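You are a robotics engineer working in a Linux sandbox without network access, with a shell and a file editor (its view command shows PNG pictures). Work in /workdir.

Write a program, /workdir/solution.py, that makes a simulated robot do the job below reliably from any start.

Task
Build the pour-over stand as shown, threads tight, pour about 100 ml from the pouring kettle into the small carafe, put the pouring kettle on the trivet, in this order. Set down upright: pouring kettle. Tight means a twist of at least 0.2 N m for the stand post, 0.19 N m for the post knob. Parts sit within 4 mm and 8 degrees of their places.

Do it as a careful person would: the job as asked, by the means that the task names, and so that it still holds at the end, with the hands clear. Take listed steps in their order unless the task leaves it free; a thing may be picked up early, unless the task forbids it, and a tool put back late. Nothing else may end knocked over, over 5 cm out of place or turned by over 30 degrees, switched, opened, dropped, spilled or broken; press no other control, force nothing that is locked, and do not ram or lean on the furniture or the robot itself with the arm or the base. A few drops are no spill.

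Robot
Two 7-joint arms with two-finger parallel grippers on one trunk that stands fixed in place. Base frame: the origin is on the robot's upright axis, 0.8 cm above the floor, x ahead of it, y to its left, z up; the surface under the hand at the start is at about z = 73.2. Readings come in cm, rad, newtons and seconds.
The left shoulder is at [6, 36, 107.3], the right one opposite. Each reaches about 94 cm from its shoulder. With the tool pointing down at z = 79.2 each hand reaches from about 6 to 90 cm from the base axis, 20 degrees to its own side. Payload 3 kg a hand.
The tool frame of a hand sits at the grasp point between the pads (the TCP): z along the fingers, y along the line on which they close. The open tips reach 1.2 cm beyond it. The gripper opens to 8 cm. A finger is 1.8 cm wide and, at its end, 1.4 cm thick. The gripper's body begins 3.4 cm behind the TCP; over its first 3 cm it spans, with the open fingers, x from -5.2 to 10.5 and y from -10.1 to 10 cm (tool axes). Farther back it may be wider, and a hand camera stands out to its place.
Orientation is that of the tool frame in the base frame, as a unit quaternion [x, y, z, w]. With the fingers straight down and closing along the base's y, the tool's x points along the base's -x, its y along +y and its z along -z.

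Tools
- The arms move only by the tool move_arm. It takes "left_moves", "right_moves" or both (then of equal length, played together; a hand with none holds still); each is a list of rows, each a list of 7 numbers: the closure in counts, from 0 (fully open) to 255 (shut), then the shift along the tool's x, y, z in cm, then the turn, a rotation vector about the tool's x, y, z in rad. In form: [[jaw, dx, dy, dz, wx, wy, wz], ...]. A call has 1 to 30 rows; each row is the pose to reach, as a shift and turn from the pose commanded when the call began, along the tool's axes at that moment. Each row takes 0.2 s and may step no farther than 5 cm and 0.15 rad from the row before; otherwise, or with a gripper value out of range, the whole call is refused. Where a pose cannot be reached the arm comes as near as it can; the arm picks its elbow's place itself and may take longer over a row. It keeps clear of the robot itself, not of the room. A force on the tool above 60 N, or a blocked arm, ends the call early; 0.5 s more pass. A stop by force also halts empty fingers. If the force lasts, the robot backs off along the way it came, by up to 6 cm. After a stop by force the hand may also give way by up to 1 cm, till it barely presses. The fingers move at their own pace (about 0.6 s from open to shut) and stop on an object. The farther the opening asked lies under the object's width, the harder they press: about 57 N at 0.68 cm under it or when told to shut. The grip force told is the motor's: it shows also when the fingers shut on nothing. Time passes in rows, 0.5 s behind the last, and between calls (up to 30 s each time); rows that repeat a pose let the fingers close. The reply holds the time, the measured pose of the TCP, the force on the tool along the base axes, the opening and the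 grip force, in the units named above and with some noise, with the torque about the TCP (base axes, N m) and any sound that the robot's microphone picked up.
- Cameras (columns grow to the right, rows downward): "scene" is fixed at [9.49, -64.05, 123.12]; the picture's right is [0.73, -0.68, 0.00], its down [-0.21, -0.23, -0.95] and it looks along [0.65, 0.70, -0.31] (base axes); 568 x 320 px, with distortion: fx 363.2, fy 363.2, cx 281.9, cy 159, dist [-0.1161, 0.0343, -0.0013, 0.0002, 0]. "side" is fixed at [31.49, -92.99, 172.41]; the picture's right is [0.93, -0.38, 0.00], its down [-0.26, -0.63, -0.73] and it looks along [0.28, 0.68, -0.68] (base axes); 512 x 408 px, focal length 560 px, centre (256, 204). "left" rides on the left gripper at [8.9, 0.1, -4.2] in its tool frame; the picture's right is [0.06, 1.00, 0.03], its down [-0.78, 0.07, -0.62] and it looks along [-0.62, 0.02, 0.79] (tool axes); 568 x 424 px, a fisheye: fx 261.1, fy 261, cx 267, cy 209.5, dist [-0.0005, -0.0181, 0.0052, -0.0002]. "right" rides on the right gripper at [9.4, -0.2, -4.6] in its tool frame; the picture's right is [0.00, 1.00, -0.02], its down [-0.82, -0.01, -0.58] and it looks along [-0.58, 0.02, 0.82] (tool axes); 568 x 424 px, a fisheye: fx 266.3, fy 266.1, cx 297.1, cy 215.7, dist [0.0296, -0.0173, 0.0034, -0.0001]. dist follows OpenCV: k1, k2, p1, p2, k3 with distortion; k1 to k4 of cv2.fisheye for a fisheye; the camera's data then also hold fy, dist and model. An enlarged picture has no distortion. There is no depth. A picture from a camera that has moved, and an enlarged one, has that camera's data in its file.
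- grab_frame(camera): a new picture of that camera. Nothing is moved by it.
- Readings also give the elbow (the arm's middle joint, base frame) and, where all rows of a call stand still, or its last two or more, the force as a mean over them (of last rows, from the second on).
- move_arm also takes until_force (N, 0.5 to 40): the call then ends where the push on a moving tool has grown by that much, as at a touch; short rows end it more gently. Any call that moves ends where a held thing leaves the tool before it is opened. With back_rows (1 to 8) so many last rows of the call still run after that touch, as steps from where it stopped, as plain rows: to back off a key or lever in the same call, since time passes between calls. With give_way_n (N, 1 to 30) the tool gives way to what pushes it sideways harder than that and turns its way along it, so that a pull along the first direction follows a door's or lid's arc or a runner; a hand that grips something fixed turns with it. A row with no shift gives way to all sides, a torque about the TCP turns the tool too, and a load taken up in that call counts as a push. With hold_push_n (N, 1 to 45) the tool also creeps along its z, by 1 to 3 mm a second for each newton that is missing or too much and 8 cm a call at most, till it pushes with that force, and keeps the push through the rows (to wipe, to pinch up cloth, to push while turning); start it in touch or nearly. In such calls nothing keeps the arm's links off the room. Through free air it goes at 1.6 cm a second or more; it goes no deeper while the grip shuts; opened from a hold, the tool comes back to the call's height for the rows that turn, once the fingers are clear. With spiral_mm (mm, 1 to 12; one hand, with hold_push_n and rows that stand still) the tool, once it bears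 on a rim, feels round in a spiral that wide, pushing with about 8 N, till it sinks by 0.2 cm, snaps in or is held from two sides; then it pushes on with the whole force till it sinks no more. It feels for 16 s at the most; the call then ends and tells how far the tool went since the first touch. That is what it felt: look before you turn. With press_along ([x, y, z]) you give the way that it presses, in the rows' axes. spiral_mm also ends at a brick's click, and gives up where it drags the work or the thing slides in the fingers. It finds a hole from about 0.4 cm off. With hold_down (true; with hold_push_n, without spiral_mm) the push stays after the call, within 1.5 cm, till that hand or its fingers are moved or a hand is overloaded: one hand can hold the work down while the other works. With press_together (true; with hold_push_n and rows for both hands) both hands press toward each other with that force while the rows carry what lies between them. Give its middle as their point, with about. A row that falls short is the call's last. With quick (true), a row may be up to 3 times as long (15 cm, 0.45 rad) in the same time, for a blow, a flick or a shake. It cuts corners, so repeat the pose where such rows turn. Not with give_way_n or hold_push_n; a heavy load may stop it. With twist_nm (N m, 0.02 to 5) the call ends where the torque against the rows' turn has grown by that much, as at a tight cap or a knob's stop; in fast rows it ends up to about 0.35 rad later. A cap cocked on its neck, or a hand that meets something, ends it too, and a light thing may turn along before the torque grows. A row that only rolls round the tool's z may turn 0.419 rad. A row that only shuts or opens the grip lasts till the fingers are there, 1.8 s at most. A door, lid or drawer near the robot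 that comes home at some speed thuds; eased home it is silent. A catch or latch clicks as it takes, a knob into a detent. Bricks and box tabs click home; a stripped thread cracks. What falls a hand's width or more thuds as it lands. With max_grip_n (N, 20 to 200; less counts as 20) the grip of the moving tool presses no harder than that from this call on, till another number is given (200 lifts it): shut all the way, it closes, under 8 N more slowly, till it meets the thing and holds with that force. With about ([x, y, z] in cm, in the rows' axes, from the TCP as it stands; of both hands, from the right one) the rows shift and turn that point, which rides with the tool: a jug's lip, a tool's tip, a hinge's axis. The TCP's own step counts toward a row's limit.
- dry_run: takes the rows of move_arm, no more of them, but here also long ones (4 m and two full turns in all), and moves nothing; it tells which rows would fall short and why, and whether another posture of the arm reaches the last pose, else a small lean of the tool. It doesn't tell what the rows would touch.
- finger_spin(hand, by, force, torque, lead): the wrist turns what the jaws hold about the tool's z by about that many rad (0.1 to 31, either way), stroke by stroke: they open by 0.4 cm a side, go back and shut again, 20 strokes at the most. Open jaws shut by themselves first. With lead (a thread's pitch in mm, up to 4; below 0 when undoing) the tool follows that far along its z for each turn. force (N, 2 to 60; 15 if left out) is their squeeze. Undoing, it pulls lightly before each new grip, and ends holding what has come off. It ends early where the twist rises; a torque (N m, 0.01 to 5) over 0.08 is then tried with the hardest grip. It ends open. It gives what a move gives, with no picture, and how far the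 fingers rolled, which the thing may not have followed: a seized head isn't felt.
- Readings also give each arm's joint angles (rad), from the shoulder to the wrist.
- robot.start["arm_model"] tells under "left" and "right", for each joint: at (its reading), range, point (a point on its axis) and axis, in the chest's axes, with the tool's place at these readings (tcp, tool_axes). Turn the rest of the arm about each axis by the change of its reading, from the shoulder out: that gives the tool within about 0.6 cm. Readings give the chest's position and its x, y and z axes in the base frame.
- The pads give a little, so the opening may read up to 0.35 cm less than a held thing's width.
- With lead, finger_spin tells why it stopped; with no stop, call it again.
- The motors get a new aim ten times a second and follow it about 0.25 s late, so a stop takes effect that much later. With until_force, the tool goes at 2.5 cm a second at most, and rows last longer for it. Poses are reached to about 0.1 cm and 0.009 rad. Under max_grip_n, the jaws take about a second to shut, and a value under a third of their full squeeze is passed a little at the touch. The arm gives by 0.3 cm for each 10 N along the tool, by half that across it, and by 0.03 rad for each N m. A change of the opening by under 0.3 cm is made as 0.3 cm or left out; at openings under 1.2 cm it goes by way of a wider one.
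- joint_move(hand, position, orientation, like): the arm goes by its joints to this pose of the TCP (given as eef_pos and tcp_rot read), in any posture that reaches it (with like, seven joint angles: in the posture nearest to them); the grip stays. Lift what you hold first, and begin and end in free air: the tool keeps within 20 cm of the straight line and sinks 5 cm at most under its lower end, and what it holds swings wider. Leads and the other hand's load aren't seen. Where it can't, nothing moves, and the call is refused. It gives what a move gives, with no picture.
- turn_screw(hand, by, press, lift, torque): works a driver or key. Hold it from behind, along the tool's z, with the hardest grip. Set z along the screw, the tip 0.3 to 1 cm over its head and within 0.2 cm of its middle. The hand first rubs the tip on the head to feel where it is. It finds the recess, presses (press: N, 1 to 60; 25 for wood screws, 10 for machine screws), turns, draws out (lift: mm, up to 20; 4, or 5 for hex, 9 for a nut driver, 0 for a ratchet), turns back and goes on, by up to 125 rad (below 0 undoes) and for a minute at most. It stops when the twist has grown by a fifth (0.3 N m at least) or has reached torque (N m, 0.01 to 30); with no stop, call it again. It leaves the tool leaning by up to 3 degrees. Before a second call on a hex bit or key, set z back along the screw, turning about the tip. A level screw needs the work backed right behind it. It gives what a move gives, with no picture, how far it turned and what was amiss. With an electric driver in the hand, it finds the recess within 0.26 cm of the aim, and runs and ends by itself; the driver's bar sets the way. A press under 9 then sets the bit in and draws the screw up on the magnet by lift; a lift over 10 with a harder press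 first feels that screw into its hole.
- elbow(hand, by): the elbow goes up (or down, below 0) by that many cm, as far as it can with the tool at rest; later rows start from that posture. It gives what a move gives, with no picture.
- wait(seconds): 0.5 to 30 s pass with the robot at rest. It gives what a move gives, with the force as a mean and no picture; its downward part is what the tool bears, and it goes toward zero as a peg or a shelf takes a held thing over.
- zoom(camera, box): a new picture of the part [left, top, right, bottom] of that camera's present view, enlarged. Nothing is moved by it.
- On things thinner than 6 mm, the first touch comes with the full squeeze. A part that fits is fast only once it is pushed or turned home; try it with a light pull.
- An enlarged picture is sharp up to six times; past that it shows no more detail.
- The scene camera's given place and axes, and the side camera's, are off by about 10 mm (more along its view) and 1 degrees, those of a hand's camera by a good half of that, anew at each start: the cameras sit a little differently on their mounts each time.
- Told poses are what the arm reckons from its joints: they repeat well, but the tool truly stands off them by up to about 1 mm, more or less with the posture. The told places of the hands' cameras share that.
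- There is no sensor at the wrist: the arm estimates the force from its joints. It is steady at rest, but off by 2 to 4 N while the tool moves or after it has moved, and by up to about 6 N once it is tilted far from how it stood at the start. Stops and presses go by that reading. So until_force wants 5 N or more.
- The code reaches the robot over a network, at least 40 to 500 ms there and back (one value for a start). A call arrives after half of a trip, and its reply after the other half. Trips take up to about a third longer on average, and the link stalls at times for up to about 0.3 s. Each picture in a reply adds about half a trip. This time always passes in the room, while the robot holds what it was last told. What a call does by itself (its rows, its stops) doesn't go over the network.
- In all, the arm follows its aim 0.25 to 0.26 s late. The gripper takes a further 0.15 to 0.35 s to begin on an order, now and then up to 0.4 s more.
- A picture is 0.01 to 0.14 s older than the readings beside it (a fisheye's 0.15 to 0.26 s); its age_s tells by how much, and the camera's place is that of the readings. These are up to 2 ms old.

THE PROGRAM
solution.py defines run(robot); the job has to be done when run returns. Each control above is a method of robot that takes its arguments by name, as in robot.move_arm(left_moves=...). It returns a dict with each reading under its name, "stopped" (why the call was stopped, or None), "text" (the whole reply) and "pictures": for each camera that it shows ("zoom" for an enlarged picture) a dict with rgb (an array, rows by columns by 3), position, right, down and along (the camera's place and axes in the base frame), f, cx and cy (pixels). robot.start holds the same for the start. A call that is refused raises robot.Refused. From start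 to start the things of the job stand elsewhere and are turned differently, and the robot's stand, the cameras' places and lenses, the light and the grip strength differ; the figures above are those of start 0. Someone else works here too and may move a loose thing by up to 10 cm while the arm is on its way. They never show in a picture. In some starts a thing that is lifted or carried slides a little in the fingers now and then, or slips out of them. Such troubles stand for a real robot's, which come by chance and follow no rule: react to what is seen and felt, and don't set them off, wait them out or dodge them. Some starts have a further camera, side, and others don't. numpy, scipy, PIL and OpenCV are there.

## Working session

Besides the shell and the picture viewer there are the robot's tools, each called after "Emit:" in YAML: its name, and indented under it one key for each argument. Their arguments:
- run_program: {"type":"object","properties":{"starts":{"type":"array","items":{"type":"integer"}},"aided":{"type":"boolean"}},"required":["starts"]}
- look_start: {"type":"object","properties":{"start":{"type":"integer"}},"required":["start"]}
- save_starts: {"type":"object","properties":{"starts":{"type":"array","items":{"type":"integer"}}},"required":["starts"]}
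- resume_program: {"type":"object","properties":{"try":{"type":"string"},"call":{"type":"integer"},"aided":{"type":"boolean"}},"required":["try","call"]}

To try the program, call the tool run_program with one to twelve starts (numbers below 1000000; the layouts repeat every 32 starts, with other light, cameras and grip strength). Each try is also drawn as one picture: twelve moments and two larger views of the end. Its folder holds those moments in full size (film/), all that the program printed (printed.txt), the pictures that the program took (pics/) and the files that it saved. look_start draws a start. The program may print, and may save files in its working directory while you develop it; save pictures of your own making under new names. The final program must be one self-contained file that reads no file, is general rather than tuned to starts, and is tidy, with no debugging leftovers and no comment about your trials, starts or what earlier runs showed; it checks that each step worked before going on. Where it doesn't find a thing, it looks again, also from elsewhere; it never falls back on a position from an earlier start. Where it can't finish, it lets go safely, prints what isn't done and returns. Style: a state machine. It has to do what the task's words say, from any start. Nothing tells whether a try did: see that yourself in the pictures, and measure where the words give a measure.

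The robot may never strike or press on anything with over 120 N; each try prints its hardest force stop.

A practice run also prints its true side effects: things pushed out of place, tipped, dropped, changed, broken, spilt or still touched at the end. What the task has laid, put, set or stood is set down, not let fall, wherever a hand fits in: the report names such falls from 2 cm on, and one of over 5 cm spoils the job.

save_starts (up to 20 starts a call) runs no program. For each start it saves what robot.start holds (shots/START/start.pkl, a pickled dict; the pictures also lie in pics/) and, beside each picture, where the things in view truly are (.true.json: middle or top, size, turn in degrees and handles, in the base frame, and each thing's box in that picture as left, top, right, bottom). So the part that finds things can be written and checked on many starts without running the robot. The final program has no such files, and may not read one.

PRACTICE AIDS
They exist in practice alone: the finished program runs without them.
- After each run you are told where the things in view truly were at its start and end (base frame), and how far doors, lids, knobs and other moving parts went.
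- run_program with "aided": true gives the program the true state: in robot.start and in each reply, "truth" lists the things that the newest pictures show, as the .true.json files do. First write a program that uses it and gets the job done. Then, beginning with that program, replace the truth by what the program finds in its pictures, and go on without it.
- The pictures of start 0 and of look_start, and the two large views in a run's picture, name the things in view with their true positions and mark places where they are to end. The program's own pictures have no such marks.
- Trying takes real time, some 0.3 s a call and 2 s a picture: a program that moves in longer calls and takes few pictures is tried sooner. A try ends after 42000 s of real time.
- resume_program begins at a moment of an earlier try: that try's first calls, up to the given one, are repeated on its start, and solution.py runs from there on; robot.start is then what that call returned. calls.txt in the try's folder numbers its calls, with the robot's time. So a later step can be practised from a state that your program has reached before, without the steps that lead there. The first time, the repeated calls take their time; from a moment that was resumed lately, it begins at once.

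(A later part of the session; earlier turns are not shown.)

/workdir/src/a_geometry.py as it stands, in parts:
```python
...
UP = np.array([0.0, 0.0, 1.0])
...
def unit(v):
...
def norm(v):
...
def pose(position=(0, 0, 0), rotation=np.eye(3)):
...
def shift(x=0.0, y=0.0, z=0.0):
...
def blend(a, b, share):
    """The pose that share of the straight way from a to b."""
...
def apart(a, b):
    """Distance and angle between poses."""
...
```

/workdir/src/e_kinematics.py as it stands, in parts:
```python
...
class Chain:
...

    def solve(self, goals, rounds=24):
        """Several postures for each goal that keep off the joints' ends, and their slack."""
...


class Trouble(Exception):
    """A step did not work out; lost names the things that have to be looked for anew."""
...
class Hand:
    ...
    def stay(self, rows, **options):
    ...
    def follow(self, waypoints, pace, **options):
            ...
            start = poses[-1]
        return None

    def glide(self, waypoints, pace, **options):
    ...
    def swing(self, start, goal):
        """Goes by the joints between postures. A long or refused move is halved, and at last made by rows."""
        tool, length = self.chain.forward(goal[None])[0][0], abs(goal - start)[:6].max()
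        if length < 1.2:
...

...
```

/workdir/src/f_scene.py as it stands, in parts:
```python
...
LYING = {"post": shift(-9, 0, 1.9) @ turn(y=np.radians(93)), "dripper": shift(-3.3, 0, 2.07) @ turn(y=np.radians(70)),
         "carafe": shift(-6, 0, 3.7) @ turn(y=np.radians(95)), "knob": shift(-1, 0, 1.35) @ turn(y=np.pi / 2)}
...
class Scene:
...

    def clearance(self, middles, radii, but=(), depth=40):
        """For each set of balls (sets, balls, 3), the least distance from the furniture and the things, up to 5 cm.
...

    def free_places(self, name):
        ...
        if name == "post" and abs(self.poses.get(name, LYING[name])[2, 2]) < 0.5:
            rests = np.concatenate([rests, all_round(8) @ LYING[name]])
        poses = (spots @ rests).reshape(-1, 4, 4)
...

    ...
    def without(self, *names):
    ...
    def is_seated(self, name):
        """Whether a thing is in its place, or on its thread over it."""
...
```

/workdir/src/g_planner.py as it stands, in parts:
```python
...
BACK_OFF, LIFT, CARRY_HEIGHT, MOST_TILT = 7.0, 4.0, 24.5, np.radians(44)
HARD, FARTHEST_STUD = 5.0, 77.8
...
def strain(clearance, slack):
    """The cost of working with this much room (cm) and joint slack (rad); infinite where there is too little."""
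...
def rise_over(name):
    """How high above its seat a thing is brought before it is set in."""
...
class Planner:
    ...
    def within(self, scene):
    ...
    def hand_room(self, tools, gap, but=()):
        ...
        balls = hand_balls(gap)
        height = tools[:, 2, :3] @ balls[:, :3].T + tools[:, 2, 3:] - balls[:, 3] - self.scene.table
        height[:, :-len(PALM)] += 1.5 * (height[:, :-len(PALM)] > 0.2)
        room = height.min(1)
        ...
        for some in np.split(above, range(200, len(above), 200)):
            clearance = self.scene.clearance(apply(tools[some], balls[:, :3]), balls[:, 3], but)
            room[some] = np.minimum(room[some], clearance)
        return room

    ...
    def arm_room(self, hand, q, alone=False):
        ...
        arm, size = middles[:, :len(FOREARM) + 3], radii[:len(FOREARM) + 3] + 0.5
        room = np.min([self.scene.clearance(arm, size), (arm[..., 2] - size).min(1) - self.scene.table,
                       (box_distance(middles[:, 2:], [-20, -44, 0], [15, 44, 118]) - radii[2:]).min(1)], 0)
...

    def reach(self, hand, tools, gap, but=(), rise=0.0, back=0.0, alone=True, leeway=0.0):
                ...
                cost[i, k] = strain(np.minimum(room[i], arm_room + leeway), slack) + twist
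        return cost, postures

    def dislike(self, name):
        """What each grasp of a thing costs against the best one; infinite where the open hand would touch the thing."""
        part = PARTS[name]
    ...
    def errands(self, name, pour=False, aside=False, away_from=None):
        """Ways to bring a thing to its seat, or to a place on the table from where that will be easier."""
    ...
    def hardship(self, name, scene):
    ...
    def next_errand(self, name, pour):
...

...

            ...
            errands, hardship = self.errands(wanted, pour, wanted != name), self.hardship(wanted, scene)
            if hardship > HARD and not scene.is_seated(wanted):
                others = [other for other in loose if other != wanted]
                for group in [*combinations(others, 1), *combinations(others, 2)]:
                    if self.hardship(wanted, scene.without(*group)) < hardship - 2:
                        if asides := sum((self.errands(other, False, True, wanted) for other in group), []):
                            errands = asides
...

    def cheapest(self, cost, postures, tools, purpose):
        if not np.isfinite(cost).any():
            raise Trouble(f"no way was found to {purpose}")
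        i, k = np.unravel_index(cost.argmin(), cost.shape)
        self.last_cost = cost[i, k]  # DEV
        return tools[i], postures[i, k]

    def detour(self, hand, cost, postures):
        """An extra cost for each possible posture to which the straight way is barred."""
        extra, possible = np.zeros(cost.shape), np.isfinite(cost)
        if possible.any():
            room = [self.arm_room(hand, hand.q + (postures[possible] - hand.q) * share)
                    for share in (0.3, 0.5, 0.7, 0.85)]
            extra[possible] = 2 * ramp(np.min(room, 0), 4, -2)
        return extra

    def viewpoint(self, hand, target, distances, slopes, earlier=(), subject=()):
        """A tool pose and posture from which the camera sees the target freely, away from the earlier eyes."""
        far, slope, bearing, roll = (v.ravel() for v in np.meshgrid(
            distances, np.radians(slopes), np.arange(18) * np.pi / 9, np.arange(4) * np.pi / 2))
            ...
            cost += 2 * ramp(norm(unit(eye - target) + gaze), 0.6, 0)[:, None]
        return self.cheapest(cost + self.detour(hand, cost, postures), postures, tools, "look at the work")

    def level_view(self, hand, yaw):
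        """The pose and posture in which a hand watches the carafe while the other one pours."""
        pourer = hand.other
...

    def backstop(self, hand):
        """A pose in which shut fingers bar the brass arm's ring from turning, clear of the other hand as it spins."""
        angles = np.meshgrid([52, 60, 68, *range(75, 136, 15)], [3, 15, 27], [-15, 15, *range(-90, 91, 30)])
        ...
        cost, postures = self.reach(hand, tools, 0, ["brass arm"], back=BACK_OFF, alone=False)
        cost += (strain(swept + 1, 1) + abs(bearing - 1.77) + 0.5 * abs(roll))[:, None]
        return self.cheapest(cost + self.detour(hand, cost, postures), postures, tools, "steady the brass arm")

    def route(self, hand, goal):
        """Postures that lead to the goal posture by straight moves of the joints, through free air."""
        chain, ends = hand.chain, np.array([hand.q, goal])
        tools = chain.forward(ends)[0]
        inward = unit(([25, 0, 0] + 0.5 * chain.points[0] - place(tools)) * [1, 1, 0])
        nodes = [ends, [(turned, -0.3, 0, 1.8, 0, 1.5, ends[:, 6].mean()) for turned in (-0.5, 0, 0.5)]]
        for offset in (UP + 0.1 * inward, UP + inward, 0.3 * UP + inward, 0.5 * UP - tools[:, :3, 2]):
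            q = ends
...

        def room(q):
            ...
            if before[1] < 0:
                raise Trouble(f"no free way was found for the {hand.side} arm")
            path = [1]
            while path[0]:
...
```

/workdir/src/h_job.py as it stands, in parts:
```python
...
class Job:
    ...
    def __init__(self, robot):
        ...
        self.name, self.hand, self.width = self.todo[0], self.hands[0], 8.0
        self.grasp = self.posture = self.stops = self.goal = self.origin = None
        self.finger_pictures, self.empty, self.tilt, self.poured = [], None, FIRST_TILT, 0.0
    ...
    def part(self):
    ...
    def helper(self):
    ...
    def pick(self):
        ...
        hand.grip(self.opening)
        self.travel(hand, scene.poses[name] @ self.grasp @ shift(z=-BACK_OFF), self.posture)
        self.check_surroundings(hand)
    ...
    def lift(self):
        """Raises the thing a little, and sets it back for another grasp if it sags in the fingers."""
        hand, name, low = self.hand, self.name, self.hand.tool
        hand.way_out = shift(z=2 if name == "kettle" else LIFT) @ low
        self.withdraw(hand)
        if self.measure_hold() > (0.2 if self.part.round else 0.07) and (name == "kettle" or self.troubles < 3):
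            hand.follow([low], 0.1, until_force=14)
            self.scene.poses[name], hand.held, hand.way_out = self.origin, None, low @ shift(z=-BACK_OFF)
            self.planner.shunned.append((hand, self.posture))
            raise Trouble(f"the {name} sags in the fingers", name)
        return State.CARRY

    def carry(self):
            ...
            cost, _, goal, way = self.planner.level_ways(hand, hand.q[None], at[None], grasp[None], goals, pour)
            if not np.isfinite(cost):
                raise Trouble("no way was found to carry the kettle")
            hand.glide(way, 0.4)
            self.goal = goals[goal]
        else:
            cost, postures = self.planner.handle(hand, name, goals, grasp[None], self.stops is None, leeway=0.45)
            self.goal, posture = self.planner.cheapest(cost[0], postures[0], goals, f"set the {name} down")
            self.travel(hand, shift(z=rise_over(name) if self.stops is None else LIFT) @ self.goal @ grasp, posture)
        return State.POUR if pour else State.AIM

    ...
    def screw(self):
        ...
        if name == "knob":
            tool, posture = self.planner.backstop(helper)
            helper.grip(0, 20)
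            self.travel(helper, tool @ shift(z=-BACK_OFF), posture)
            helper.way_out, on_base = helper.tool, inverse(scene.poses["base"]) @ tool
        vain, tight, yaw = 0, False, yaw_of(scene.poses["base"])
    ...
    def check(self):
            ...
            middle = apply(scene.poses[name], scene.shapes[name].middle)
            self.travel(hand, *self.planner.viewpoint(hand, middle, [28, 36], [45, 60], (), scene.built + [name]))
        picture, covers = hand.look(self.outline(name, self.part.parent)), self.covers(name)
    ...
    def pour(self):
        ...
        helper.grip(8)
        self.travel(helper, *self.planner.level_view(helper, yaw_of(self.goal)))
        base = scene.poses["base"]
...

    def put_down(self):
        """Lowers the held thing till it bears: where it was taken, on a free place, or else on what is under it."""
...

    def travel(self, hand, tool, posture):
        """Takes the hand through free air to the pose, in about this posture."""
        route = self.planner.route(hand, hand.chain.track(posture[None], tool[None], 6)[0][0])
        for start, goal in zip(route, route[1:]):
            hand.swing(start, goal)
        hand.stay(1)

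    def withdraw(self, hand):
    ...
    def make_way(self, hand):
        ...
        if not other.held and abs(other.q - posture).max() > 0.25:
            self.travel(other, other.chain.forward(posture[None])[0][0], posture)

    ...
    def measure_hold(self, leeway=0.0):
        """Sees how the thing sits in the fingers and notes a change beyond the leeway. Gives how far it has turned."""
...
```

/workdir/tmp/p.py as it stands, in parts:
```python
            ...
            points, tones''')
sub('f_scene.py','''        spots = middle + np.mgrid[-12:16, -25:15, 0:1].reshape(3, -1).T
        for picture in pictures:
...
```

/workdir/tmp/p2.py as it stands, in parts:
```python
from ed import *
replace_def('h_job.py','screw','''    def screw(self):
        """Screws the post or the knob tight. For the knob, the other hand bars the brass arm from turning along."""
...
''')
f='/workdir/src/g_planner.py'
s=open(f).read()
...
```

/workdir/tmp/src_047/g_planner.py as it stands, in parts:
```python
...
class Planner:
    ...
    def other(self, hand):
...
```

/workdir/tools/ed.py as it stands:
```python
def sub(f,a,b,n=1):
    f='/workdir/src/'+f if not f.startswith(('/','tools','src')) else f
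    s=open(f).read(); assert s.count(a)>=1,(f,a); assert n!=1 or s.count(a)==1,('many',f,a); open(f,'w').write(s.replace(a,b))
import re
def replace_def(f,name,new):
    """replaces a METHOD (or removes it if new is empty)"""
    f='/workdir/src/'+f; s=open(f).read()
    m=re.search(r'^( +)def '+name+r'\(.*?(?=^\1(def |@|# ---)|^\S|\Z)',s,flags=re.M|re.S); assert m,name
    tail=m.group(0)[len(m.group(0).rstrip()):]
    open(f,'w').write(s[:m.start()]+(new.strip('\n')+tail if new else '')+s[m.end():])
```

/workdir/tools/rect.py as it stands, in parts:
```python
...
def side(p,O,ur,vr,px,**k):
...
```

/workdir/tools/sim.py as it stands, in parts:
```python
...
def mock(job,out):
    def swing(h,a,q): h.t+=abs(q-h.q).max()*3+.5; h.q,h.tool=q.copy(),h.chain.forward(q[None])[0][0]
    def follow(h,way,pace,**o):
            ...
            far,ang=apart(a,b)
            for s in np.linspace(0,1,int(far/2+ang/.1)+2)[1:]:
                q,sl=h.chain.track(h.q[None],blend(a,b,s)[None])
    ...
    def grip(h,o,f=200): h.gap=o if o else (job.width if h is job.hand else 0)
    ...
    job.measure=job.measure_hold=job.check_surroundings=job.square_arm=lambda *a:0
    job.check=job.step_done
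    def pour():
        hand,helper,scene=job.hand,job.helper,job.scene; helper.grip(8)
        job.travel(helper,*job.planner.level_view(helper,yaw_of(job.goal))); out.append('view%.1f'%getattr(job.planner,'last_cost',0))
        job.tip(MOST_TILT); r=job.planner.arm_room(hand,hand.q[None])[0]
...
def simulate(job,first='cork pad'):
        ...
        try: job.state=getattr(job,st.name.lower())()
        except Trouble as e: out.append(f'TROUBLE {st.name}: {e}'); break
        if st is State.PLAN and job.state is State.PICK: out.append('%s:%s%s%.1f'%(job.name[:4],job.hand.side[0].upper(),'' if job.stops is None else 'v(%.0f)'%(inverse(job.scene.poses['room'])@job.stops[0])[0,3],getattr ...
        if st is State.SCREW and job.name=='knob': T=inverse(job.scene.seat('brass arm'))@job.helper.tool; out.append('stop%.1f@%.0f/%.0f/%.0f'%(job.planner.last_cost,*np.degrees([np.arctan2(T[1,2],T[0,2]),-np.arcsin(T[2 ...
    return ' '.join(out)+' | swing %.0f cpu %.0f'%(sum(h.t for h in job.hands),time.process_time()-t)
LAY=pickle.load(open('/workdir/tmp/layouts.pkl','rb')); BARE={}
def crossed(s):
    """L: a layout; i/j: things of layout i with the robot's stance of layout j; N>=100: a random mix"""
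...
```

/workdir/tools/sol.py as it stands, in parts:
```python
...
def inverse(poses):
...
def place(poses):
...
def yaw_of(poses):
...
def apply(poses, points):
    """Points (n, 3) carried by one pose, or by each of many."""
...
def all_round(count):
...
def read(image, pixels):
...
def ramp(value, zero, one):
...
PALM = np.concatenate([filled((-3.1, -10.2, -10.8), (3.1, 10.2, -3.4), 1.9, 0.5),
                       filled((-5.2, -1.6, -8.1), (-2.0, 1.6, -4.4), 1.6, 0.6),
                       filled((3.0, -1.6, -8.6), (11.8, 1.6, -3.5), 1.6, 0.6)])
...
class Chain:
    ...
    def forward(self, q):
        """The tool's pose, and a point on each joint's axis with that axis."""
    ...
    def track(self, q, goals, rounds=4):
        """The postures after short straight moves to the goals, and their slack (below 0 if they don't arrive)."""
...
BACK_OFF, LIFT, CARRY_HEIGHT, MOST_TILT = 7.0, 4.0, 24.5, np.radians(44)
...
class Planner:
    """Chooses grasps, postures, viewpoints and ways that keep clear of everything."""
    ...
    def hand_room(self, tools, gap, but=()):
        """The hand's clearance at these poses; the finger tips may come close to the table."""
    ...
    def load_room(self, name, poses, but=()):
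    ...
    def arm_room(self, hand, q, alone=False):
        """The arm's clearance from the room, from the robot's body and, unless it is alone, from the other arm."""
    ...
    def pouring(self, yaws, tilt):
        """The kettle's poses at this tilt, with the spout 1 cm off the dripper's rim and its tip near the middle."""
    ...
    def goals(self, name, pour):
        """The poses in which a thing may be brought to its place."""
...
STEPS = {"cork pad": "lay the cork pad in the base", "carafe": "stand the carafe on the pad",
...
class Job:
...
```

```bash
cd /workdir; PYTHONPATH=tools python - <<'E'
from ed import sub
sub('f_scene.py','''    def clearance(self, middles''','''    def headroom(self, points):
        """How far points are over the table or, down to a little under its top, beyond its edges."""
        x, y, z = np.moveaxis(apply(inverse(self.poses["room"]), points), -1, 0)
        return np.clip(np.maximum(-x, y) - 0.7, z, z + 12)

    def clearance(self, middles''')
sub('g_planner.py','''        height = tools[:, 2, :3] @ balls[:, :3].T + tools[:, 2, 3:] - balls[:, 3] - self.scene.table
''','''        middles = apply(tools, balls[:, :3])
        height = self.scene.headroom(middles) - balls[:, 3]
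''')
sub('g_planner.py','''            clearance = self.scene.clearance(apply(tools[some], balls[:, :3]), balls[:, 3], but)
            room[some] = np.minimum(room[some], clearance)
''','''            room[some] = np.minimum(room[some], self.scene.clearance(middles[some], balls[:, 3], but))
''')
sub('g_planner.py','(arm[..., 2] - size).min(1) - self.scene.table,','(self.scene.headroom(arm) - size).min(1),')
sub('f_scene.py','all_round(8) @ LYING[name]','all_round(16) @ LYING[name]')
sub('g_planner.py','''            if hardship > HARD and not scene.is_seated(wanted):
                others = [other for other in loose if other != wanted]
                for group in [*combinations(others, 1), *combinations(others, 2)]:
                    if self.hardship(wanted, scene.without(*group)) < hardship - 2:
''','''            if (hardship > HARD or not errands) and not scene.is_seated(wanted):
                others = [other for other in loose if other != wanted]
                for group in [*combinations(others, 1), *combinations(others, 2)]:
                    cleared = scene.without(*group)
                    if (self.hardship(wanted, cleared) < hardship - 2
                            or not errands and self.within(cleared).errands(wanted, pour, wanted != name)):
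''')
s=open('tools/sim.py').read()
s=s.replace("        except Trouble as e: out.append(f'TROUBLE {st.name}: {e}'); break\n","""        except Trouble as e:
            job.troubles+=1; job.lost+=list(e.lost); job.state=State.RECOVER; out.append(f'({st.name}: {e})')
            if job.troubles>(1 if st is State.PLAN else 6): out.append('TROUBLE'); break
            continue
""").replace("    job.check=job.step_done\n","    job.check=job.step_done\n    job.search=lambda: job.lost.clear() or State.PLAN\n")
s=s.replace("job.hand.side[0].upper(),","job.hand.side[0].upper()+'_'*bool(apply(job.scene.poses[job.name]@job.grasp,PALM[:,:3])[:,2].min()<job.scene.table+2.3),")
open('tools/sim.py','w').write(s)
E
python tools/build.py dev bad=9; cd tools; python sim.py 22 24 25 100 104 127 143 162 164 148
```

```text
2239 lines
22 cork:R1.9 cara:R1.6 post:L_v(7)8.9 post:R1.6 bras:R1.6 knob:R2.4 stop6.2@90/3/-30 drip:R1.7 kett:R4.6 view4.6 | swing 121 cpu 21
24 cork:R1.8 cara:R2.2 post:Lv(23)18.8 post:Lv(16)10.4 post:L1.7 bras:L1.7 knob:L3.1 stop2.6@120/27/-13 drip:R1.7 kett:R4.2 (CARRY: no way was found to carry the kettle) (CARRY: no way was found to carry the kettle) (CARRY: no way was found to carry the kettle) (CARRY: no way was found to carry the kettle) (CARRY: no way was found to carry the kettle) (CARRY: no way was found to carry the kettle) (CARRY: no way was found to carry the kettle) TROUBLE | swing 104 cpu 29
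25 base:Rv(20)0.0 cork:R2.9 post:Rv(16)6.4 cara:L3.6 post:R1.8 bras:R2.3 knob:Lv(6)9.2 knob:R2.4 (SCREW: no free way was found for the left arm) knob:R2.6 stop5.0@105/27/-13 drip:L1.7 kett:R4.8 view4.8 | swing 134 cpu 25
100 cork:R2.3 cara:L2.0 post:Lv(10)9.0 post:L1.6 bras:R1.7 knob:R2.1 (SCREW: no free way was found for the left arm) knob:R2.2 (SCREW: no free way was found for the left arm) knob:R2.2 (SCREW: no free way was found for the left arm) knob:L2.2 stop2.6@120/27/-13 drip:R1.7 kett:Rv(8)9.8 kett:R3.8 (POUR: no free way was found for the left arm) (POUR: no free way was found for the left arm) (POUR: no free way was found for the left arm) kett:R5.4 (POUR: no free way was found for the left arm) (POUR: no free way was found for the left arm) (POUR: no free way was found for the left arm) kett:R10.1 (POUR: no free way was found for the left arm) TROUBLE | swing 117 cpu 43
104 cork:R1.9 cara:R2.0 post:Rv(9)17.2 post:Rv(13)9.7 post:R1.6 bras:R1.6 knob:R2.1 stop5.7@90/3/-30 drip:R1.7 kett:R7.7 view7.7 | swing 128 cpu 24
127 base:Rv(20)0.0 cork:R2.5 cara:L2.6 post:Lv(4)12.6 post:R1.8 bras:R1.8 knob:R2.4 stop5.6@68/3/-30 drip:L1.7 kett:R3.1 view3.1 | swing 127 cpu 19
143 cork:R1.8 cara:L2.8 post:Lv(10)11.6 post:R1.7 bras:R1.7 knob:Lv(9)8.3 knob:R2.3 stop5.0@120/15/-57 drip:L1.7 kett:Rv(12)8.1 kett:R3.2 view3.2 | swing 134 cpu 26
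162 cork:L1.9 cara:L1.6 bras:Lv(7)7.6 post:Lv(6)18.9 post:Lv(7)10.3 post:L1.7 bras:L1.7 knob:Lv(6)9.6 knob:L2.1 stop2.7@135/27/0 drip:L1.7 kett:L3.2 view3.2 | swing 152 cpu 40
164 cork:L2.4 cara:L1.6 (PLAN: no way was found to take the post) (PLAN: no way was found to take the post) TROUBLE | swing 26 cpu 6
148 cork:L2.0 cara:L1.6 post:Lv(14)8.2 post:L1.7 bras:L1.6 (PLAN: no way was found to take the knob) (PLAN: no way was found to take the knob) TROUBLE | swing 59 cpu 16
```

```bash
cd /workdir/tools; cat > k1.py <<'E'
from post1 import *
def until(s,word):
    job=crossed(s); out=[]; mock(job,out); job.todo=list(STEPS); job.stops=None
    while job.state is not State.END:
        try: job.state=getattr(job,job.state.name.lower())()
        except Trouble as e:
            if word in f'{job.state.name} {e}': return job
            job.troubles+=1; job.lost+=list(e.lost); job.state=State.RECOVER
if __name__=='__main__':
    lw=Planner.level_ways; L=[]
    def spy(pl,hand,postures,starts,grasps,goals,pour,extra=0.):
        r=lw(pl,hand,postures,starts,grasps,goals,pour,extra); L.append((hand.side,r,postures[r[1]],goals[r[2]])); return r
    Planner.level_ways=spy
    job=until('24','carry'); h=job.hand; pl=job.planner
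    side,r,q0,goal=[x for x in L if x[0]==h.side and np.isfinite(x[1][0])][-1]; print(r[:3],q0,h.q,h.chain.low,h.chain.high)
    for q in (q0,h.q):
        o=[]
        for t in list(r[3])+[pl.pouring(yaw_of(goal),a)@inverse(h.hold) for a in np.linspace(0,MOST_TILT,6)[1:]]:
            (q,),(s,)=h.chain.track(q[None],t[None],3); o.append((s,pl.hand_room(t[None],8,['kettle'])[0],pl.load_room('kettle',(t@h.hold)[None])[0],pl.arm_room(h,q[None],True)[0]))
        print(np.array(o).min(0),np.array(o).argmin(0))
    print(np.degrees([yaw_of(goal),yaw_of(job.origin),yaw_of(job.pose_of('kettle'))]))
E
python k1.py
```

```text
(np.float64(4.156273044374403), np.int64(0), np.int64(23)) [-0.24  1.09  0.4   1.39 -1.62 -0.1  -1.89] [ 0.14  1.04 -0.15  1.23 -1.72 -0.39 -1.36] [-2.86 -1.73 -2.86  0.1  -2.86 -0.58 -3.65] [2.86 1.73 2.86 3.04 2.86 3.12 2.08]
[0.51 1.23 1.11 5.  ] [ 0  1 23  0]
[-0.86  1.23  1.11  5.  ] [25  1 23  0]
[-15. -51. -51.]
```

```bash
cd /workdir/tools; cat > k2.py <<'E'
from k1 import *
rt=Planner.route; L=[]
def spy(pl,h,g): L.append((h,g)); return rt(pl,h,g)
Planner.route=spy
for s,w in (('25','no free'),('100','SCREW no free'),('100','POUR no free')):
    job=until(s,w); h,g=L[-1]; pl=job.planner; q=np.linspace(h.q,g,12); T=h.chain.forward(q)[0]; R=inverse(job.scene.poses['room'])
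    print(s,w,h.side,'from',h.q,'to',g,'tool',place(T[-1]),T[-1][:3,2],'other',h.other.q,place(h.other.tool),h.other.tool[:3,2])
    print('  hand',pl.hand_room(T,h.gap),'\n  alone',pl.arm_room(h,q,True),'\n  arm',pl.arm_room(h,q))
E
python k2.py
```

```text
25 no free left from [-0.55 -0.5   0.    1.8   0.    1.7   0.5 ] to [ 1.69  1.27 -1.18  1.61  0.01  0.36  1.67] tool [ 64.39 -15.9   93.65] [ 0.88  0.16 -0.45] other [ 0.42  0.86  0.01  1.1  -0.01  1.19  0.5 ] [76.08 -4.59 94.2 ] [ 0. -0. -1.]
  hand [5.   5.   5.   5.   5.   5.   5.   5.   5.   0.52 1.99 5.  ] 
  alone [5.   5.   5.   5.   5.   5.   5.   5.   5.   5.   5.   1.65] 
  arm [ 5.    5.    5.    5.    5.    5.    5.    1.34 -2.48 -2.7  -1.75  1.65]
100 SCREW no free left from [-0.55 -0.5   0.    1.8   0.    1.7  -2.  ] to [ 1.6   1.25 -1.09  1.43 -0.39  0.92  1.88] tool [ 64.82 -10.1   93.57] [ 0.78  0.57 -0.26] other [ 0.56  0.74  0.02  1.27 -0.01  1.13  0.21] [68.63  4.19 95.6 ] [ 0.  0. -1.]
  hand [ 5.    5.    5.    5.    5.    5.    5.    5.    2.34 -1.01  0.43  5.  ] 
  alone [5.   5.   5.   5.   2.72 0.32 5.   5.   5.   2.22 5.   2.85] 
  arm [ 5.    5.    5.    5.    2.72  0.32  2.28 -1.98 -4.25 -4.47 -2.23  2.56]
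100 POUR no free left from [-0.55 -0.5   0.    1.8   0.    1.7  -1.07] to [ 1.05  0.38 -0.02  2.29 -2.01  1.05 -1.89] tool [46.24 -6.65 89.82] [ 0.96 -0.06 -0.27] other [ 0.94  0.91 -0.34  1.03 -0.56  0.83 -1.6 ] [ 73.89  16.04 103.27] [ 0.71 -0.15 -0.68]
  hand [5. 5. 5. 5. 5. 5. 5. 5. 5. 5. 5. 5.] 
  alone [5.   5.   5.   5.   5.   5.   5.   5.   5.   5.   5.   0.76] 
  arm [ 5.    5.    5.    5.    3.6   0.59 -3.18 -4.06 -2.92 -3.77 -0.94  0.76]
```

```bash
cd /workdir; PYTHONPATH=tools python - <<'E'
from ed import sub
import re
sub('g_planner.py','''    def cheapest(self, cost, postures, tools, purpose):
        if not np.isfinite(cost).any():
            raise Trouble(f"no way was found to {purpose}")
        i, k = np.unravel_index(cost.argmin(), cost.shape)
        self.last_cost = cost[i, k]  # DEV
        return tools[i], postures[i, k]

    def detour(self, hand, cost, postures):
        """An extra cost for each possible posture to which the straight way is barred."""
        extra, possible = np.zeros(cost.shape), np.isfinite(cost)
        if possible.any():
            room = [self.arm_room(hand, hand.q + (postures[possible] - hand.q) * share)
                    for share in (0.3, 0.5, 0.7, 0.85)]
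            extra[possible] = 2 * ramp(np.min(room, 0), 4, -2)
        return extra

    def viewpoint(self, hand, target, distances, slopes, earlier=(), subject=()):
        """A tool pose and posture from which the camera sees the target freely, away from the earlier eyes."""
''','''    def viewpoints(self, hand, target, distances, slopes, earlier=(), subject=()):
        """Costs and postures in which the camera sees the target, best freely and away from the earlier eyes."""
''')
sub('g_planner.py','''        return self.cheapest(cost + self.detour(hand, cost, postures), postures, tools, "look at the work")

    def level_view(self, hand, yaw):
        """The pose and posture in which''','''        return cost, postures

    def level_views(self, hand, yaw):
        """Costs and postures in which''')
sub('g_planner.py','planner.viewpoint(hand, middle','planner.viewpoints(hand, middle')
sub('g_planner.py','''    def backstop(self, hand):
        """A pose in which shut fingers bar the brass arm's ring from turning, clear of the other hand as it spins."""''','''    def backstops(self, hand):
        """Costs and postures in which shut fingers bar the ring from turning, clear of the other hand as it spins."""''')
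sub('g_planner.py','''        cost += (strain(swept + 1, 1) + abs(bearing - 1.77) + 0.5 * abs(roll))[:, None]
        return self.cheapest(cost + self.detour(hand, cost, postures), postures, tools, "steady the brass arm")
''','''        return cost + (strain(swept + 1, 1) + abs(bearing - 1.77) + 0.5 * abs(roll))[:, None], postures

    def ranked(self, hand, cost, postures):
        """A few unlike ones of the postures, the best first. It counts against one if the straight way is barred."""
        postures, cost, chosen = postures[np.isfinite(cost)], cost[np.isfinite(cost)], []
        if len(cost):
            room = [self.arm_room(hand, hand.q + (postures - hand.q) * share) for share in (0.3, 0.5, 0.7, 0.85)]
            cost += 2 * ramp(np.min(room, 0), 4, -2)
            self.last_cost = cost.min()  # DEV
        for posture in postures[np.argsort(cost)]:
            if len(chosen) < 6 and all(norm(posture - other) > 1 for other in chosen):
                chosen.append(posture)
        return chosen
''')
sub('g_planner.py','''        for offset in (UP + 0.1 * inward, UP + inward, 0.3 * UP + inward, 0.5 * UP - tools[:, :3, 2]):''','''        for offset in (UP + 0.1 * inward, UP + inward, 0.3 * UP + inward, inward - 0.3 * UP, 0.5 * UP + back, back):''')
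sub('g_planner.py','''        inward = unit(([25, 0, 0] + 0.5 * chain.points[0] - place(tools)) * [1, 1, 0])''','''        inward, back = unit(([25, 0, 0] + 0.5 * chain.points[0] - place(tools)) * [1, 1, 0]), -tools[:, :3, 2]''')
sub('e_kinematics.py','''    def solve(self, goals''','''    def tool_at(self, posture):
        return self.forward(posture[None])[0][0]

    def led(self, posture, tool):
        """The posture after the tool has been led straight to this pose."""
        start = self.tool_at(posture)
        for share in np.linspace(0, 1, 15):
            posture = self.track(posture[None], blend(start, tool, share)[None], 2)[0][0]
        return posture

    def solve(self, goals''')
sub('e_kinematics.py','self.chain.forward(goal[None])[0][0]','self.chain.tool_at(goal)')
sub('h_job.py','''    def travel(self, hand, tool, posture):
        """Takes the hand through free air to the pose, in about this posture."""
        route = self.planner.route(hand, hand.chain.track(posture[None], tool[None], 6)[0][0])
        for start, goal in zip(route, route[1:]):
            hand.swing(start, goal)
        hand.stay(1)
''','''    def travel(self, hand, postures, back=0.0, up=0.0):
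        """Takes the hand to the first of the postures to which there is a free way, but that far back and up.
        Gives the tool's pose in that posture."""
        for posture in postures:
            tool = hand.chain.tool_at(posture)
            route = self.planner.route(hand, hand.chain.led(posture, shift(z=up) @ tool @ shift(z=-back)))
            if route is not None:
                for start, goal in zip(route, route[1:]):
                    hand.swing(start, goal)
                hand.stay(1)
                return tool
        raise Trouble(f"no free way was found for the {hand.side} arm")

    def face(self, hand, *view):
        self.travel(hand, self.planner.ranked(hand, *self.planner.viewpoints(hand, *view)))
''')
sub('g_planner.py','''                raise Trouble(f"no free way was found for the {hand.side} arm")
''','''                return None
''')
sub('g_planner.py','by straight moves of the joints, through free air."""','through free air by straight moves of the joints, or None."""')
s=open('src/h_job.py').read()
s=re.sub(r'self\.travel\(hand, \*self\.planner\.viewpoint\(hand, (.*)\)\)\n',r'self.face(hand, \1)\n',s)
open('src/h_job.py','w').write(s)
sub('h_job.py','self.travel(hand, scene.poses[name] @ self.grasp @ shift(z=-BACK_OFF), self.posture)','self.travel(hand, [self.posture], back=BACK_OFF)')
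sub('h_job.py','''            self.goal, posture = self.planner.cheapest(cost[0], postures[0], goals, f"set the {name} down")
            self.travel(hand, shift(z=rise_over(name) if self.stops is None else LIFT) @ self.goal @ grasp, posture)
''','''            tool = self.travel(hand, self.planner.ranked(hand, cost, postures),
                               up=rise_over(name) if self.stops is None else LIFT)
            self.goal = goals[np.argmin(np.sum(apart(goals, tool @ hand.hold), 0))]
''')
sub('h_job.py','''            tool, posture = self.planner.backstop(helper)
            helper.grip(0, 20)
            self.travel(helper, tool @ shift(z=-BACK_OFF), posture)
''','''            helper.grip(0, 20)
            tool = self.travel(helper, self.planner.ranked(helper, *self.planner.backstops(helper)), back=BACK_OFF)
''')
sub('h_job.py','self.travel(helper, *self.planner.level_view(helper, yaw_of(self.goal)))','self.travel(helper, self.planner.ranked(helper, *self.planner.level_views(helper, yaw_of(self.goal))))')
sub('h_job.py','self.travel(other, other.chain.forward(posture[None])[0][0], posture)','self.travel(other, [posture])')
sub('h_job.py','''        """Raises the thing a little, and sets it back for another grasp if it sags in the fingers."""
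        hand, name, low = self.hand, self.name, self.hand.tool
        hand.way_out = shift(z=2 if name == "kettle" else LIFT) @ low
        self.withdraw(hand)
        if self.measure_hold() > (0.2 if self.part.round else 0.07) and (name == "kettle" or self.troubles < 3):
            hand.follow([low], 0.1, until_force=14)
            self.scene.poses[name], hand.held, hand.way_out = self.origin, None, low @ shift(z=-BACK_OFF)
            self.planner.shunned.append((hand, self.posture))
            raise Trouble(f"the {name} sags in the fingers", name)
''','''        """Raises the thing a little, and sets it back for another grasp if it sags in the fingers."""
        hand, name, self.taken_at = self.hand, self.name, self.hand.tool
        hand.way_out = shift(z=2 if name == "kettle" else LIFT) @ hand.tool
        self.withdraw(hand)
        if self.measure_hold() > (0.2 if self.part.round else 0.07) and (name == "kettle" or self.troubles < 3):
            self.set_back()
            raise Trouble(f"the {name} sags in the fingers")
''')
sub('h_job.py','''            if not np.isfinite(cost):
                raise''','''            if not np.isfinite(cost):
                if apart(hand.tool, self.taken_at)[0] < LIFT:
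                    self.set_back()
                raise''')
sub('h_job.py','''    def put_down(self):''','''    def set_back(self):
        """Lowers what has just been lifted to where it stood, so that it can be taken in another way."""
        hand, name = self.hand, self.name
        hand.follow([self.taken_at], 0.1, until_force=14)
        self.scene.poses[name], hand.held, hand.way_out = self.origin, None, self.taken_at @ shift(z=-BACK_OFF)
        self.planner.shunned.append((hand, self.posture))
        self.lost.append(name)

    def put_down(self):''')
sub('h_job.py','self.goal = self.origin = None','self.goal = self.origin = self.taken_at = None')
s=open('tools/sim.py').read()
s=s.replace("job.travel(helper,*job.planner.level_view(helper,yaw_of(job.goal)))","job.travel(helper,job.planner.ranked(helper,*job.planner.level_views(helper,yaw_of(job.goal))))").replace("int(far/2+ang/.1)+2","int(far/.7+ang/.05)+2")
open('tools/sim.py','w').write(s)
E
grep -n -A4 "^def apart\|^def blend" src/a_geometry.py; grep -n "self.face\|self.travel" src/h_job.py
python tools/build.py dev bad=9; cd tools; python sim.py 22 24 25 100 143 0
```

```text
91:def blend(a, b, share):
92-    """The pose that share of the straight way from a to b."""
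93-    out = a @ turn(*np.moveaxis(rotvec(inverse(a) @ b) * share, -1, 0))
94-    out[..., :3, 3] = place(a) + (place(b) - place(a)) * share
95-    return out
--
98:def apart(a, b):
99-    """Distance and angle between poses."""
100-    return norm(place(a) - place(b)), norm(rotvec(inverse(a) @ b))
101-
102-
100:                self.face(hand, target, [48], [58, 72], eyes, scene.poses)
127:            self.face(hand, target, [40, 52], [45, 60, 75], eyes, scene.poses)
159:        self.travel(hand, [self.posture], back=BACK_OFF)
215:            tool = self.travel(hand, self.planner.ranked(hand, cost, postures),
287:            tool = self.travel(helper, self.planner.ranked(helper, *self.planner.backstops(helper)), back=BACK_OFF)
334:            self.face(hand, middle, [28, 36], [45, 60], (), scene.built + [name])
353:        self.travel(helper, self.planner.ranked(helper, *self.planner.level_views(helper, yaw_of(self.goal))))
469:        self.travel(hand, self.planner.ranked(hand, *self.planner.viewpoints(hand, *view)))
482:            self.travel(other, [posture])
2261 lines
22 cork:R1.9 cara:R1.6 post:L_v(7)8.9 post:R1.6 bras:R1.6 knob:R2.4 stop6.2@90/3/-30 drip:R1.7 kett:R4.6 view1.4 | swing 122 cpu 22
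24 cork:R1.8 cara:R2.2 post:Lv(23)18.8 post:Lv(16)10.4 post:L1.7 bras:L1.7 knob:L3.1 stop2.6@120/27/-13 drip:R1.7 kett:R4.2 view2.6 (CARRY: no way was found to carry the kettle) (CARRY: no way was found to carry the kettle) (CARRY: no way was found to carry the kettle) kett:R5.3 | swing 131 cpu 35
25 base:Rv(20)0.0 cork:R2.9 post:Rv(16)6.4 cara:L3.6 post:R1.8 bras:R2.3 knob:Lv(6)9.2 knob:R2.4 stop5.0@105/3/-60 drip:L1.7 kett:R4.8 view1.2 | swing 136 cpu 27
100 cork:R2.3 cara:L2.0 post:Lv(10)9.0 post:L1.6 bras:R1.7 knob:R2.1 stop6.2@68/3/-30 drip:R1.7 kett:Rv(8)9.8 kett:R3.8 view4.2 | swing 133 cpu 36
143 cork:R1.8 cara:L2.8 post:Lv(10)11.6 post:R1.7 bras:R1.7 knob:Lv(9)8.3 knob:R2.3 stop5.0@120/15/-57 drip:L1.7 kett:Rv(12)8.1 kett:R3.2 view1.1 | swing 139 cpu 31
0 cork:R2.5 cara:L2.0 post:Rv(16)8.2 post:L1.6 bras:L1.7 knob:L2.1 stop2.3@105/3/0 drip:L1.7 kett:R3.2 view1.9 | swing 135 cpu 22
```

```bash
cd /workdir/tools; python sim.py > ../tmp/sim_b.txt; grep "_\|TROUBLE\|CRASH\|\[\|([A-Z]" ../tmp/sim_b.txt | sed 's/ | swing.*//'; grep -o "^[0-9]* \|post:[^ ]*\|view[^ ]*" ../tmp/sim_b.txt | tr '\n' ' ' | sed 's/post://g'
```

```text
3 drip:Lv(7)9.9 cork:L2.8 cara:L1.6 post:L_2.1 bras:L1.6 knob:L2.1 stop2.7@135/27/0 drip:L1.7 kett:L3.9 view0.9
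22 cork:R1.9 cara:R1.6 post:L_v(7)8.9 post:R1.6 bras:R1.6 knob:R2.4 stop6.2@90/3/-30 drip:R1.7 kett:R4.6 view1.4
24 cork:R1.8 cara:R2.2 post:Lv(23)18.8 post:Lv(16)10.4 post:L1.7 bras:L1.7 knob:L3.1 stop2.6@120/27/-13 drip:R1.7 kett:R4.2 view2.6 (CARRY: no way was found to carry the kettle) (CARRY: no way was found to carry the kettle) (CARRY: no way was found to carry the kettle) kett:R5.3
0  Rv(16)8.2 L1.6 view1.9 1  Lv(15)8.4 L1.7 view1.3 2  Lv(14)19.9 Rv(19)8.3 R1.6 view1.1 3  L_2.1 view0.9 4  Lv(19)9.3 L1.8 view1.0 5  Lv(4)12.0 L1.7 view1.1 6  Lv(13)15.8 Lv(18)8.5 L1.7 view1.0 7  Lv(22)9.5 L1.6 view1.1 8  Rv(4)11.9 R1.7 view0.9 9  Rv(12)8.6 R1.7 view1.1 10  Lv(8)11.3 L1.6 view1.2 11  Lv(7)17.4 Lv(6)9.7 L1.6 view1.3 12  Lv(12)14.1 L1.7 view1.2 13  Lv(19)8.5 L1.7 view1.1 14  Lv(15)13.5 L1.9 view1.0 15  Lv(18)12.7 L1.7 view1.1 16  Lv(10)10.5 R2.4 view1.0 17  Lv(16)8.2 L1.7 view1.0 18  Lv(16)8.5 L1.6 view1.1 19  Lv(9)9.9 L1.7 view1.1 20  Lv(19)8.3 R1.8 view2.3 21  Rv(25)9.2 R1.7 view1.1 22  L_v(7)8.9 R1.6 view1.4 23  Lv(10)10.8 L1.7 view1.0 24  Lv(23)18.8 Lv(16)10.4 L1.7 view2.6 25  Rv(16)6.4 R1.8 view1.2 26  Rv(17)8.0 R1.9 view1.0 27  Lv(21)8.6 L1.6 view1.3 28  Lv(7)17.2 Rv(6)9.7 L1.6 view1.2 29  Lv(4)11.9 R1.7 view1.1 30  Lv(18)9.4 L1.7 view1.1 31  Lv(7)9.6 L1.8 view1.1 
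```

Emit:
run_program:
  starts: [22,54,1046,3,57]
  aided: true

```text
start 22: the program ran to its end; ended at 1026 s after 662 calls; force stops 0; side effects: none; picture: runs/075_start22/film.png
truly, at the start (base frame, cm): cork pad middle [63.0, -16.4, 74.7], turned 72.0 degrees; small carafe middle [75.6, -18.3, 80.1], turned -134.0 degrees; brass arm middle [50.5, -31.3, 75.0], turned -113.0 degrees; cone dripper middle [71.0, -26.9, 77.6], turned -37.0 degrees; stand post middle [70.3, -6.2, 75.2], turned 157.0 degrees; post knob middle [82.7, -27.5, 74.9], turned -176.0 degrees; pouring kettle middle [48.0, -63.3, 79.1], turned 14.0 degrees; trivet top [43.0, -46.3, 74.7], turned 128.0 degrees; trivet middle [43.0, -46.3, 74.4], turned -142.0 degrees
truly, at the end (base frame, cm): cork pad middle [59.6, -43.5, 76.1], turned 50.0 degrees; small carafe middle [59.6, -43.5, 82.6], turned -171.0 degrees; brass arm middle [62.0, -40.4, 91.5], turned -127.0 degrees; cone dripper middle [59.7, -43.4, 92.9], turned -133.0 degrees; stand post middle [65.2, -36.1, 84.7], turned 92.0 degrees; post knob middle [65.2, -36.1, 93.4], turned 162.0 degrees; pouring kettle middle [42.6, -46.0, 79.9], turned -30.0 degrees; trivet top [43.0, -46.3, 74.7], turned 128.0 degrees
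truly, parts that move: sample box inner wall turns from 90 (shut) to 0 (open) degrees: -0 at the start, -0 to -0 on the way, -0 at the end; sample box wall top turns from 90 (shut) to 0 (open) degrees: -0 at the start, -0 to -0 on the way, -0 at the end; sample box left front ear turns from 90 (shut) to 0 (open) degrees: -0 at the start, -0 to -0 on the way, -0 at the end; sample box front wall turns from 90 (shut) to 0 (open) degrees: -0 at the start, -0 to -0 on the way, -0 at the end; sink unit cupboard door turns from 0 (shut) to 94 (open) degrees: 0 at the start, 0 to 0 on the way, 0 at the end; sample box right front ear turns from 90 (shut) to 0 (open) degrees: -0 at the start, -0 to -0 on the way, -0 at the end
Trouble in PICK: the dripper has been moved
Trouble in PICK: the dripper has been moved
All done; the carafe holds about 102 ml.
poured 102 cpu 113

start 54: the program ran to its end; ended at 1157 s after 628 calls; force stops 0; side effects: none; picture: runs/075_start54/film.png
truly, at the start (base frame, cm): cork pad middle [63.0, -16.4, 74.7], turned 72.0 degrees; small carafe middle [75.6, -18.3, 80.1], turned -134.0 degrees; brass arm middle [50.5, -31.3, 75.0], turned -113.0 degrees; cone dripper middle [71.0, -26.9, 77.6], turned -37.0 degrees; stand post middle [70.3, -6.2, 75.2], turned 157.0 degrees; post knob middle [82.7, -27.5, 74.9], turned -176.0 degrees; pouring kettle middle [48.0, -63.3, 79.1], turned 14.0 degrees; trivet top [43.0, -46.3, 74.7], turned 128.0 degrees; trivet middle [43.0, -46.3, 74.4], turned -142.0 degrees
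truly, at the end (base frame, cm): cork pad middle [59.6, -43.5, 76.1], turned 49.0 degrees; small carafe middle [59.7, -43.5, 82.6], turned -171.0 degrees; brass arm middle [61.9, -40.4, 91.5], turned -128.0 degrees; cone dripper middle [59.6, -43.4, 92.9], turned -134.0 degrees; stand post middle [65.2, -36.1, 84.7], turned 93.0 degrees; post knob middle [65.2, -36.1, 93.4], turned 172.0 degrees; pouring kettle middle [42.6, -46.1, 79.9], turned -31.0 degrees; trivet top [43.0, -46.3, 74.7], turned 128.0 degrees
truly, parts that move: sample box inner wall turns from 90 (shut) to 0 (open) degrees: -0 at the start, -0 to -0 on the way, -0 at the end; sample box left front ear turns from 90 (shut) to 0 (open) degrees: -0 at the start, -0 to -0 on the way, -0 at the end; sample box wall top turns from 90 (shut) to 0 (open) degrees: -0 at the start, -0 to -0 on the way, -0 at the end; sample box front wall turns from 90 (shut) to 0 (open) degrees: -0 at the start, -0 to -0 on the way, -0 at the end; sink unit cupboard door turns from 0 (shut) to 94 (open) degrees: 0 at the start, 0 to 0 on the way, 0 at the end; sample box right front ear turns from 90 (shut) to 0 (open) degrees: -0 at the start, -0 to -0 on the way, -0 at the end
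Trouble in PICK: the dripper has been moved
Trouble in PICK: the dripper has been moved
All done; the carafe holds about 98 ml.
poured 98 cpu 109

start 1046: the program ran to its end; ended at 1051 s after 594 calls; force stops 0; side effects: none; picture: runs/075_start1046/film.png
truly, at the start (base frame, cm): cork pad middle [63.0, -16.4, 74.7], turned 72.0 degrees; small carafe middle [75.6, -18.3, 80.1], turned -134.0 degrees; brass arm middle [50.5, -31.3, 75.0], turned -113.0 degrees; cone dripper middle [71.0, -26.9, 77.6], turned -37.0 degrees; stand post middle [70.3, -6.2, 75.2], turned 157.0 degrees; post knob middle [82.7, -27.5, 74.9], turned -176.0 degrees; pouring kettle middle [48.0, -63.3, 79.1], turned 14.0 degrees; trivet top [43.0, -46.3, 74.7], turned 128.0 degrees; trivet middle [43.0, -46.3, 74.4], turned -142.0 degrees; stand base middle [61.5, -40.9, 75.5], turned -127.0 degrees
truly, at the end (base frame, cm): cork pad middle [59.7, -42.7, 76.1], turned 43.0 degrees; small carafe middle [59.7, -42.7, 82.6], turned -177.0 degrees; brass arm middle [62.3, -39.9, 91.5], turned -134.0 degrees; cone dripper middle [59.5, -42.6, 92.9], turned -53.0 degrees; stand post middle [66.0, -36.0, 84.7], turned -61.0 degrees; post knob middle [66.0, -36.0, 93.4], turned 137.0 degrees; pouring kettle middle [42.6, -45.8, 79.9], turned -31.0 degrees; trivet top [43.0, -46.3, 74.7], turned 128.0 degrees
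truly, parts that move: sample box inner wall turns from 90 (shut) to 0 (open) degrees: -0 at the start, -0 to -0 on the way, -0 at the end; sample box wall top turns from 90 (shut) to 0 (open) degrees: -0 at the start, -0 to -0 on the way, -0 at the end; sample box left front ear turns from 90 (shut) to 0 (open) degrees: -0 at the start, -0 to -0 on the way, -0 at the end; sample box front wall turns from 90 (shut) to 0 (open) degrees: -0 at the start, -0 to -0 on the way, -0 at the end; sink unit cupboard door turns from 0 (shut) to 94 (open) degrees: 0 at the start, 0 to 0 on the way, 0 at the end; sample box right front ear turns from 90 (shut) to 0 (open) degrees: -0 at the start, -0 to -0 on the way, -0 at the end
Trouble in PICK: the dripper has been moved
Trouble in PICK: the dripper has been moved
All done; the carafe holds about 99 ml.
poured 99 cpu 111

start 3: the program ran to its end; ended at 912 s after 547 calls; force stops 0; side effects: none; picture: runs/075_start3/film.png
truly, at the start (base frame, cm): cork pad middle [64.7, 41.9, 75.6], turned 124.0 degrees; small carafe middle [67.3, 27.8, 81.0], turned 48.0 degrees; brass arm middle [61.8, 12.7, 75.9], turned -87.0 degrees; cone dripper middle [74.9, 44.2, 78.4], turned -90.0 degrees; stand post middle [52.1, 42.1, 76.2], turned 61.0 degrees; post knob middle [54.9, 34.0, 75.8], turned -155.0 degrees; pouring kettle middle [79.1, -12.0, 80.0], turned 114.0 degrees; trivet top [63.7, -2.0, 75.6], turned -179.0 degrees
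truly, at the end (base frame, cm): cork pad middle [74.7, 11.7, 77.0], turned 73.0 degrees; small carafe middle [74.8, 11.6, 83.5], turned 25.0 degrees; brass arm middle [74.3, 15.5, 92.4], turned -82.0 degrees; cone dripper middle [74.9, 11.7, 93.7], turned 156.0 degrees; stand post middle [73.5, 20.9, 85.6], turned 135.0 degrees; post knob middle [73.5, 20.9, 94.3], turned -158.0 degrees; pouring kettle middle [64.2, -2.6, 80.8], turned 136.0 degrees; trivet top [63.7, -2.0, 75.6], turned -179.0 degrees
truly, parts that move: sample box inner wall turns from 90 (shut) to 0 (open) degrees: -0 at the start, -0 to -0 on the way, -0 at the end; sample box wall top turns from 90 (shut) to 0 (open) degrees: -0 at the start, -0 to -0 on the way, -0 at the end; sample box front wall turns from 90 (shut) to 0 (open) degrees: -0 at the start, -0 to -0 on the way, -0 at the end; sample box left front ear turns from 90 (shut) to 0 (open) degrees: -0 at the start, -0 to -0 on the way, -0 at the end; sink unit cupboard door turns from 0 (shut) to 94 (open) degrees: 0 at the start, 0 to 0 on the way, 0 at the end; sample box right front ear turns from 90 (shut) to 0 (open) degrees: -0 at the start, -0 to -0 on the way, -0 at the end
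All done; the carafe holds about 99 ml.
poured 99 cpu 78

start 57: the program ran to its end; ended at 1133 s after 667 calls; force stops 0; side effects: none; picture: runs/075_start57/film.png
truly, at the start (base frame, cm): cork pad middle [67.6, 4.1, 74.0], turned -100.0 degrees; small carafe middle [92.9, 13.2, 79.5], turned 81.0 degrees; brass arm middle [64.8, -8.4, 74.3], turned -112.0 degrees; cone dripper middle [78.7, 7.3, 76.9], turned 146.0 degrees; stand post middle [64.9, 12.8, 82.3], turned -119.0 degrees; post knob middle [66.7, 21.7, 74.3], turned 159.0 degrees; pouring kettle middle [77.8, -34.7, 78.5], turned 129.0 degrees; trivet top [61.2, -25.2, 74.1], turned -175.0 degrees
truly, at the end (base frame, cm): cork pad middle [75.8, -13.0, 75.4], turned -112.0 degrees; small carafe middle [75.8, -13.1, 82.0], turned 87.0 degrees; brass arm middle [76.3, -9.2, 90.9], turned -98.0 degrees; cone dripper middle [75.8, -13.1, 92.2], turned 141.0 degrees; stand post middle [77.0, -3.9, 84.1], turned -49.0 degrees; post knob middle [77.0, -3.9, 92.8], turned -7.0 degrees; pouring kettle middle [61.5, -24.8, 79.3], turned -133.0 degrees; trivet top [61.2, -25.2, 74.1], turned -175.0 degrees
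truly, parts that move: sample box inner wall turns from 90 (shut) to 0 (open) degrees: -0 at the start, -0 to -0 on the way, -0 at the end; sample box wall top turns from 90 (shut) to 0 (open) degrees: -0 at the start, -0 to -0 on the way, -0 at the end; sample box left front ear turns from 90 (shut) to 0 (open) degrees: -0 at the start, -0 to -0 on the way, -0 at the end; sample box front wall turns from 90 (shut) to 0 (open) degrees: -0 at the start, -0 to -0 on the way, -0 at the end; sample box right front ear turns from 90 (shut) to 0 (open) degrees: -0 at the start, -0 to -0 on the way, -0 at the end; sample box right side turns from 90 (shut) to 0 (open) degrees: -0 at the start, -0 to -0 on the way, -0 at the end
Trouble in SEAT: the carafe did not come to rest in its place
Trouble in SEAT: the carafe did not come to rest in its place
Trouble in SEAT: the carafe did not come to rest in its place
All done; the carafe holds about 103 ml.
poured 103 cpu 95
```

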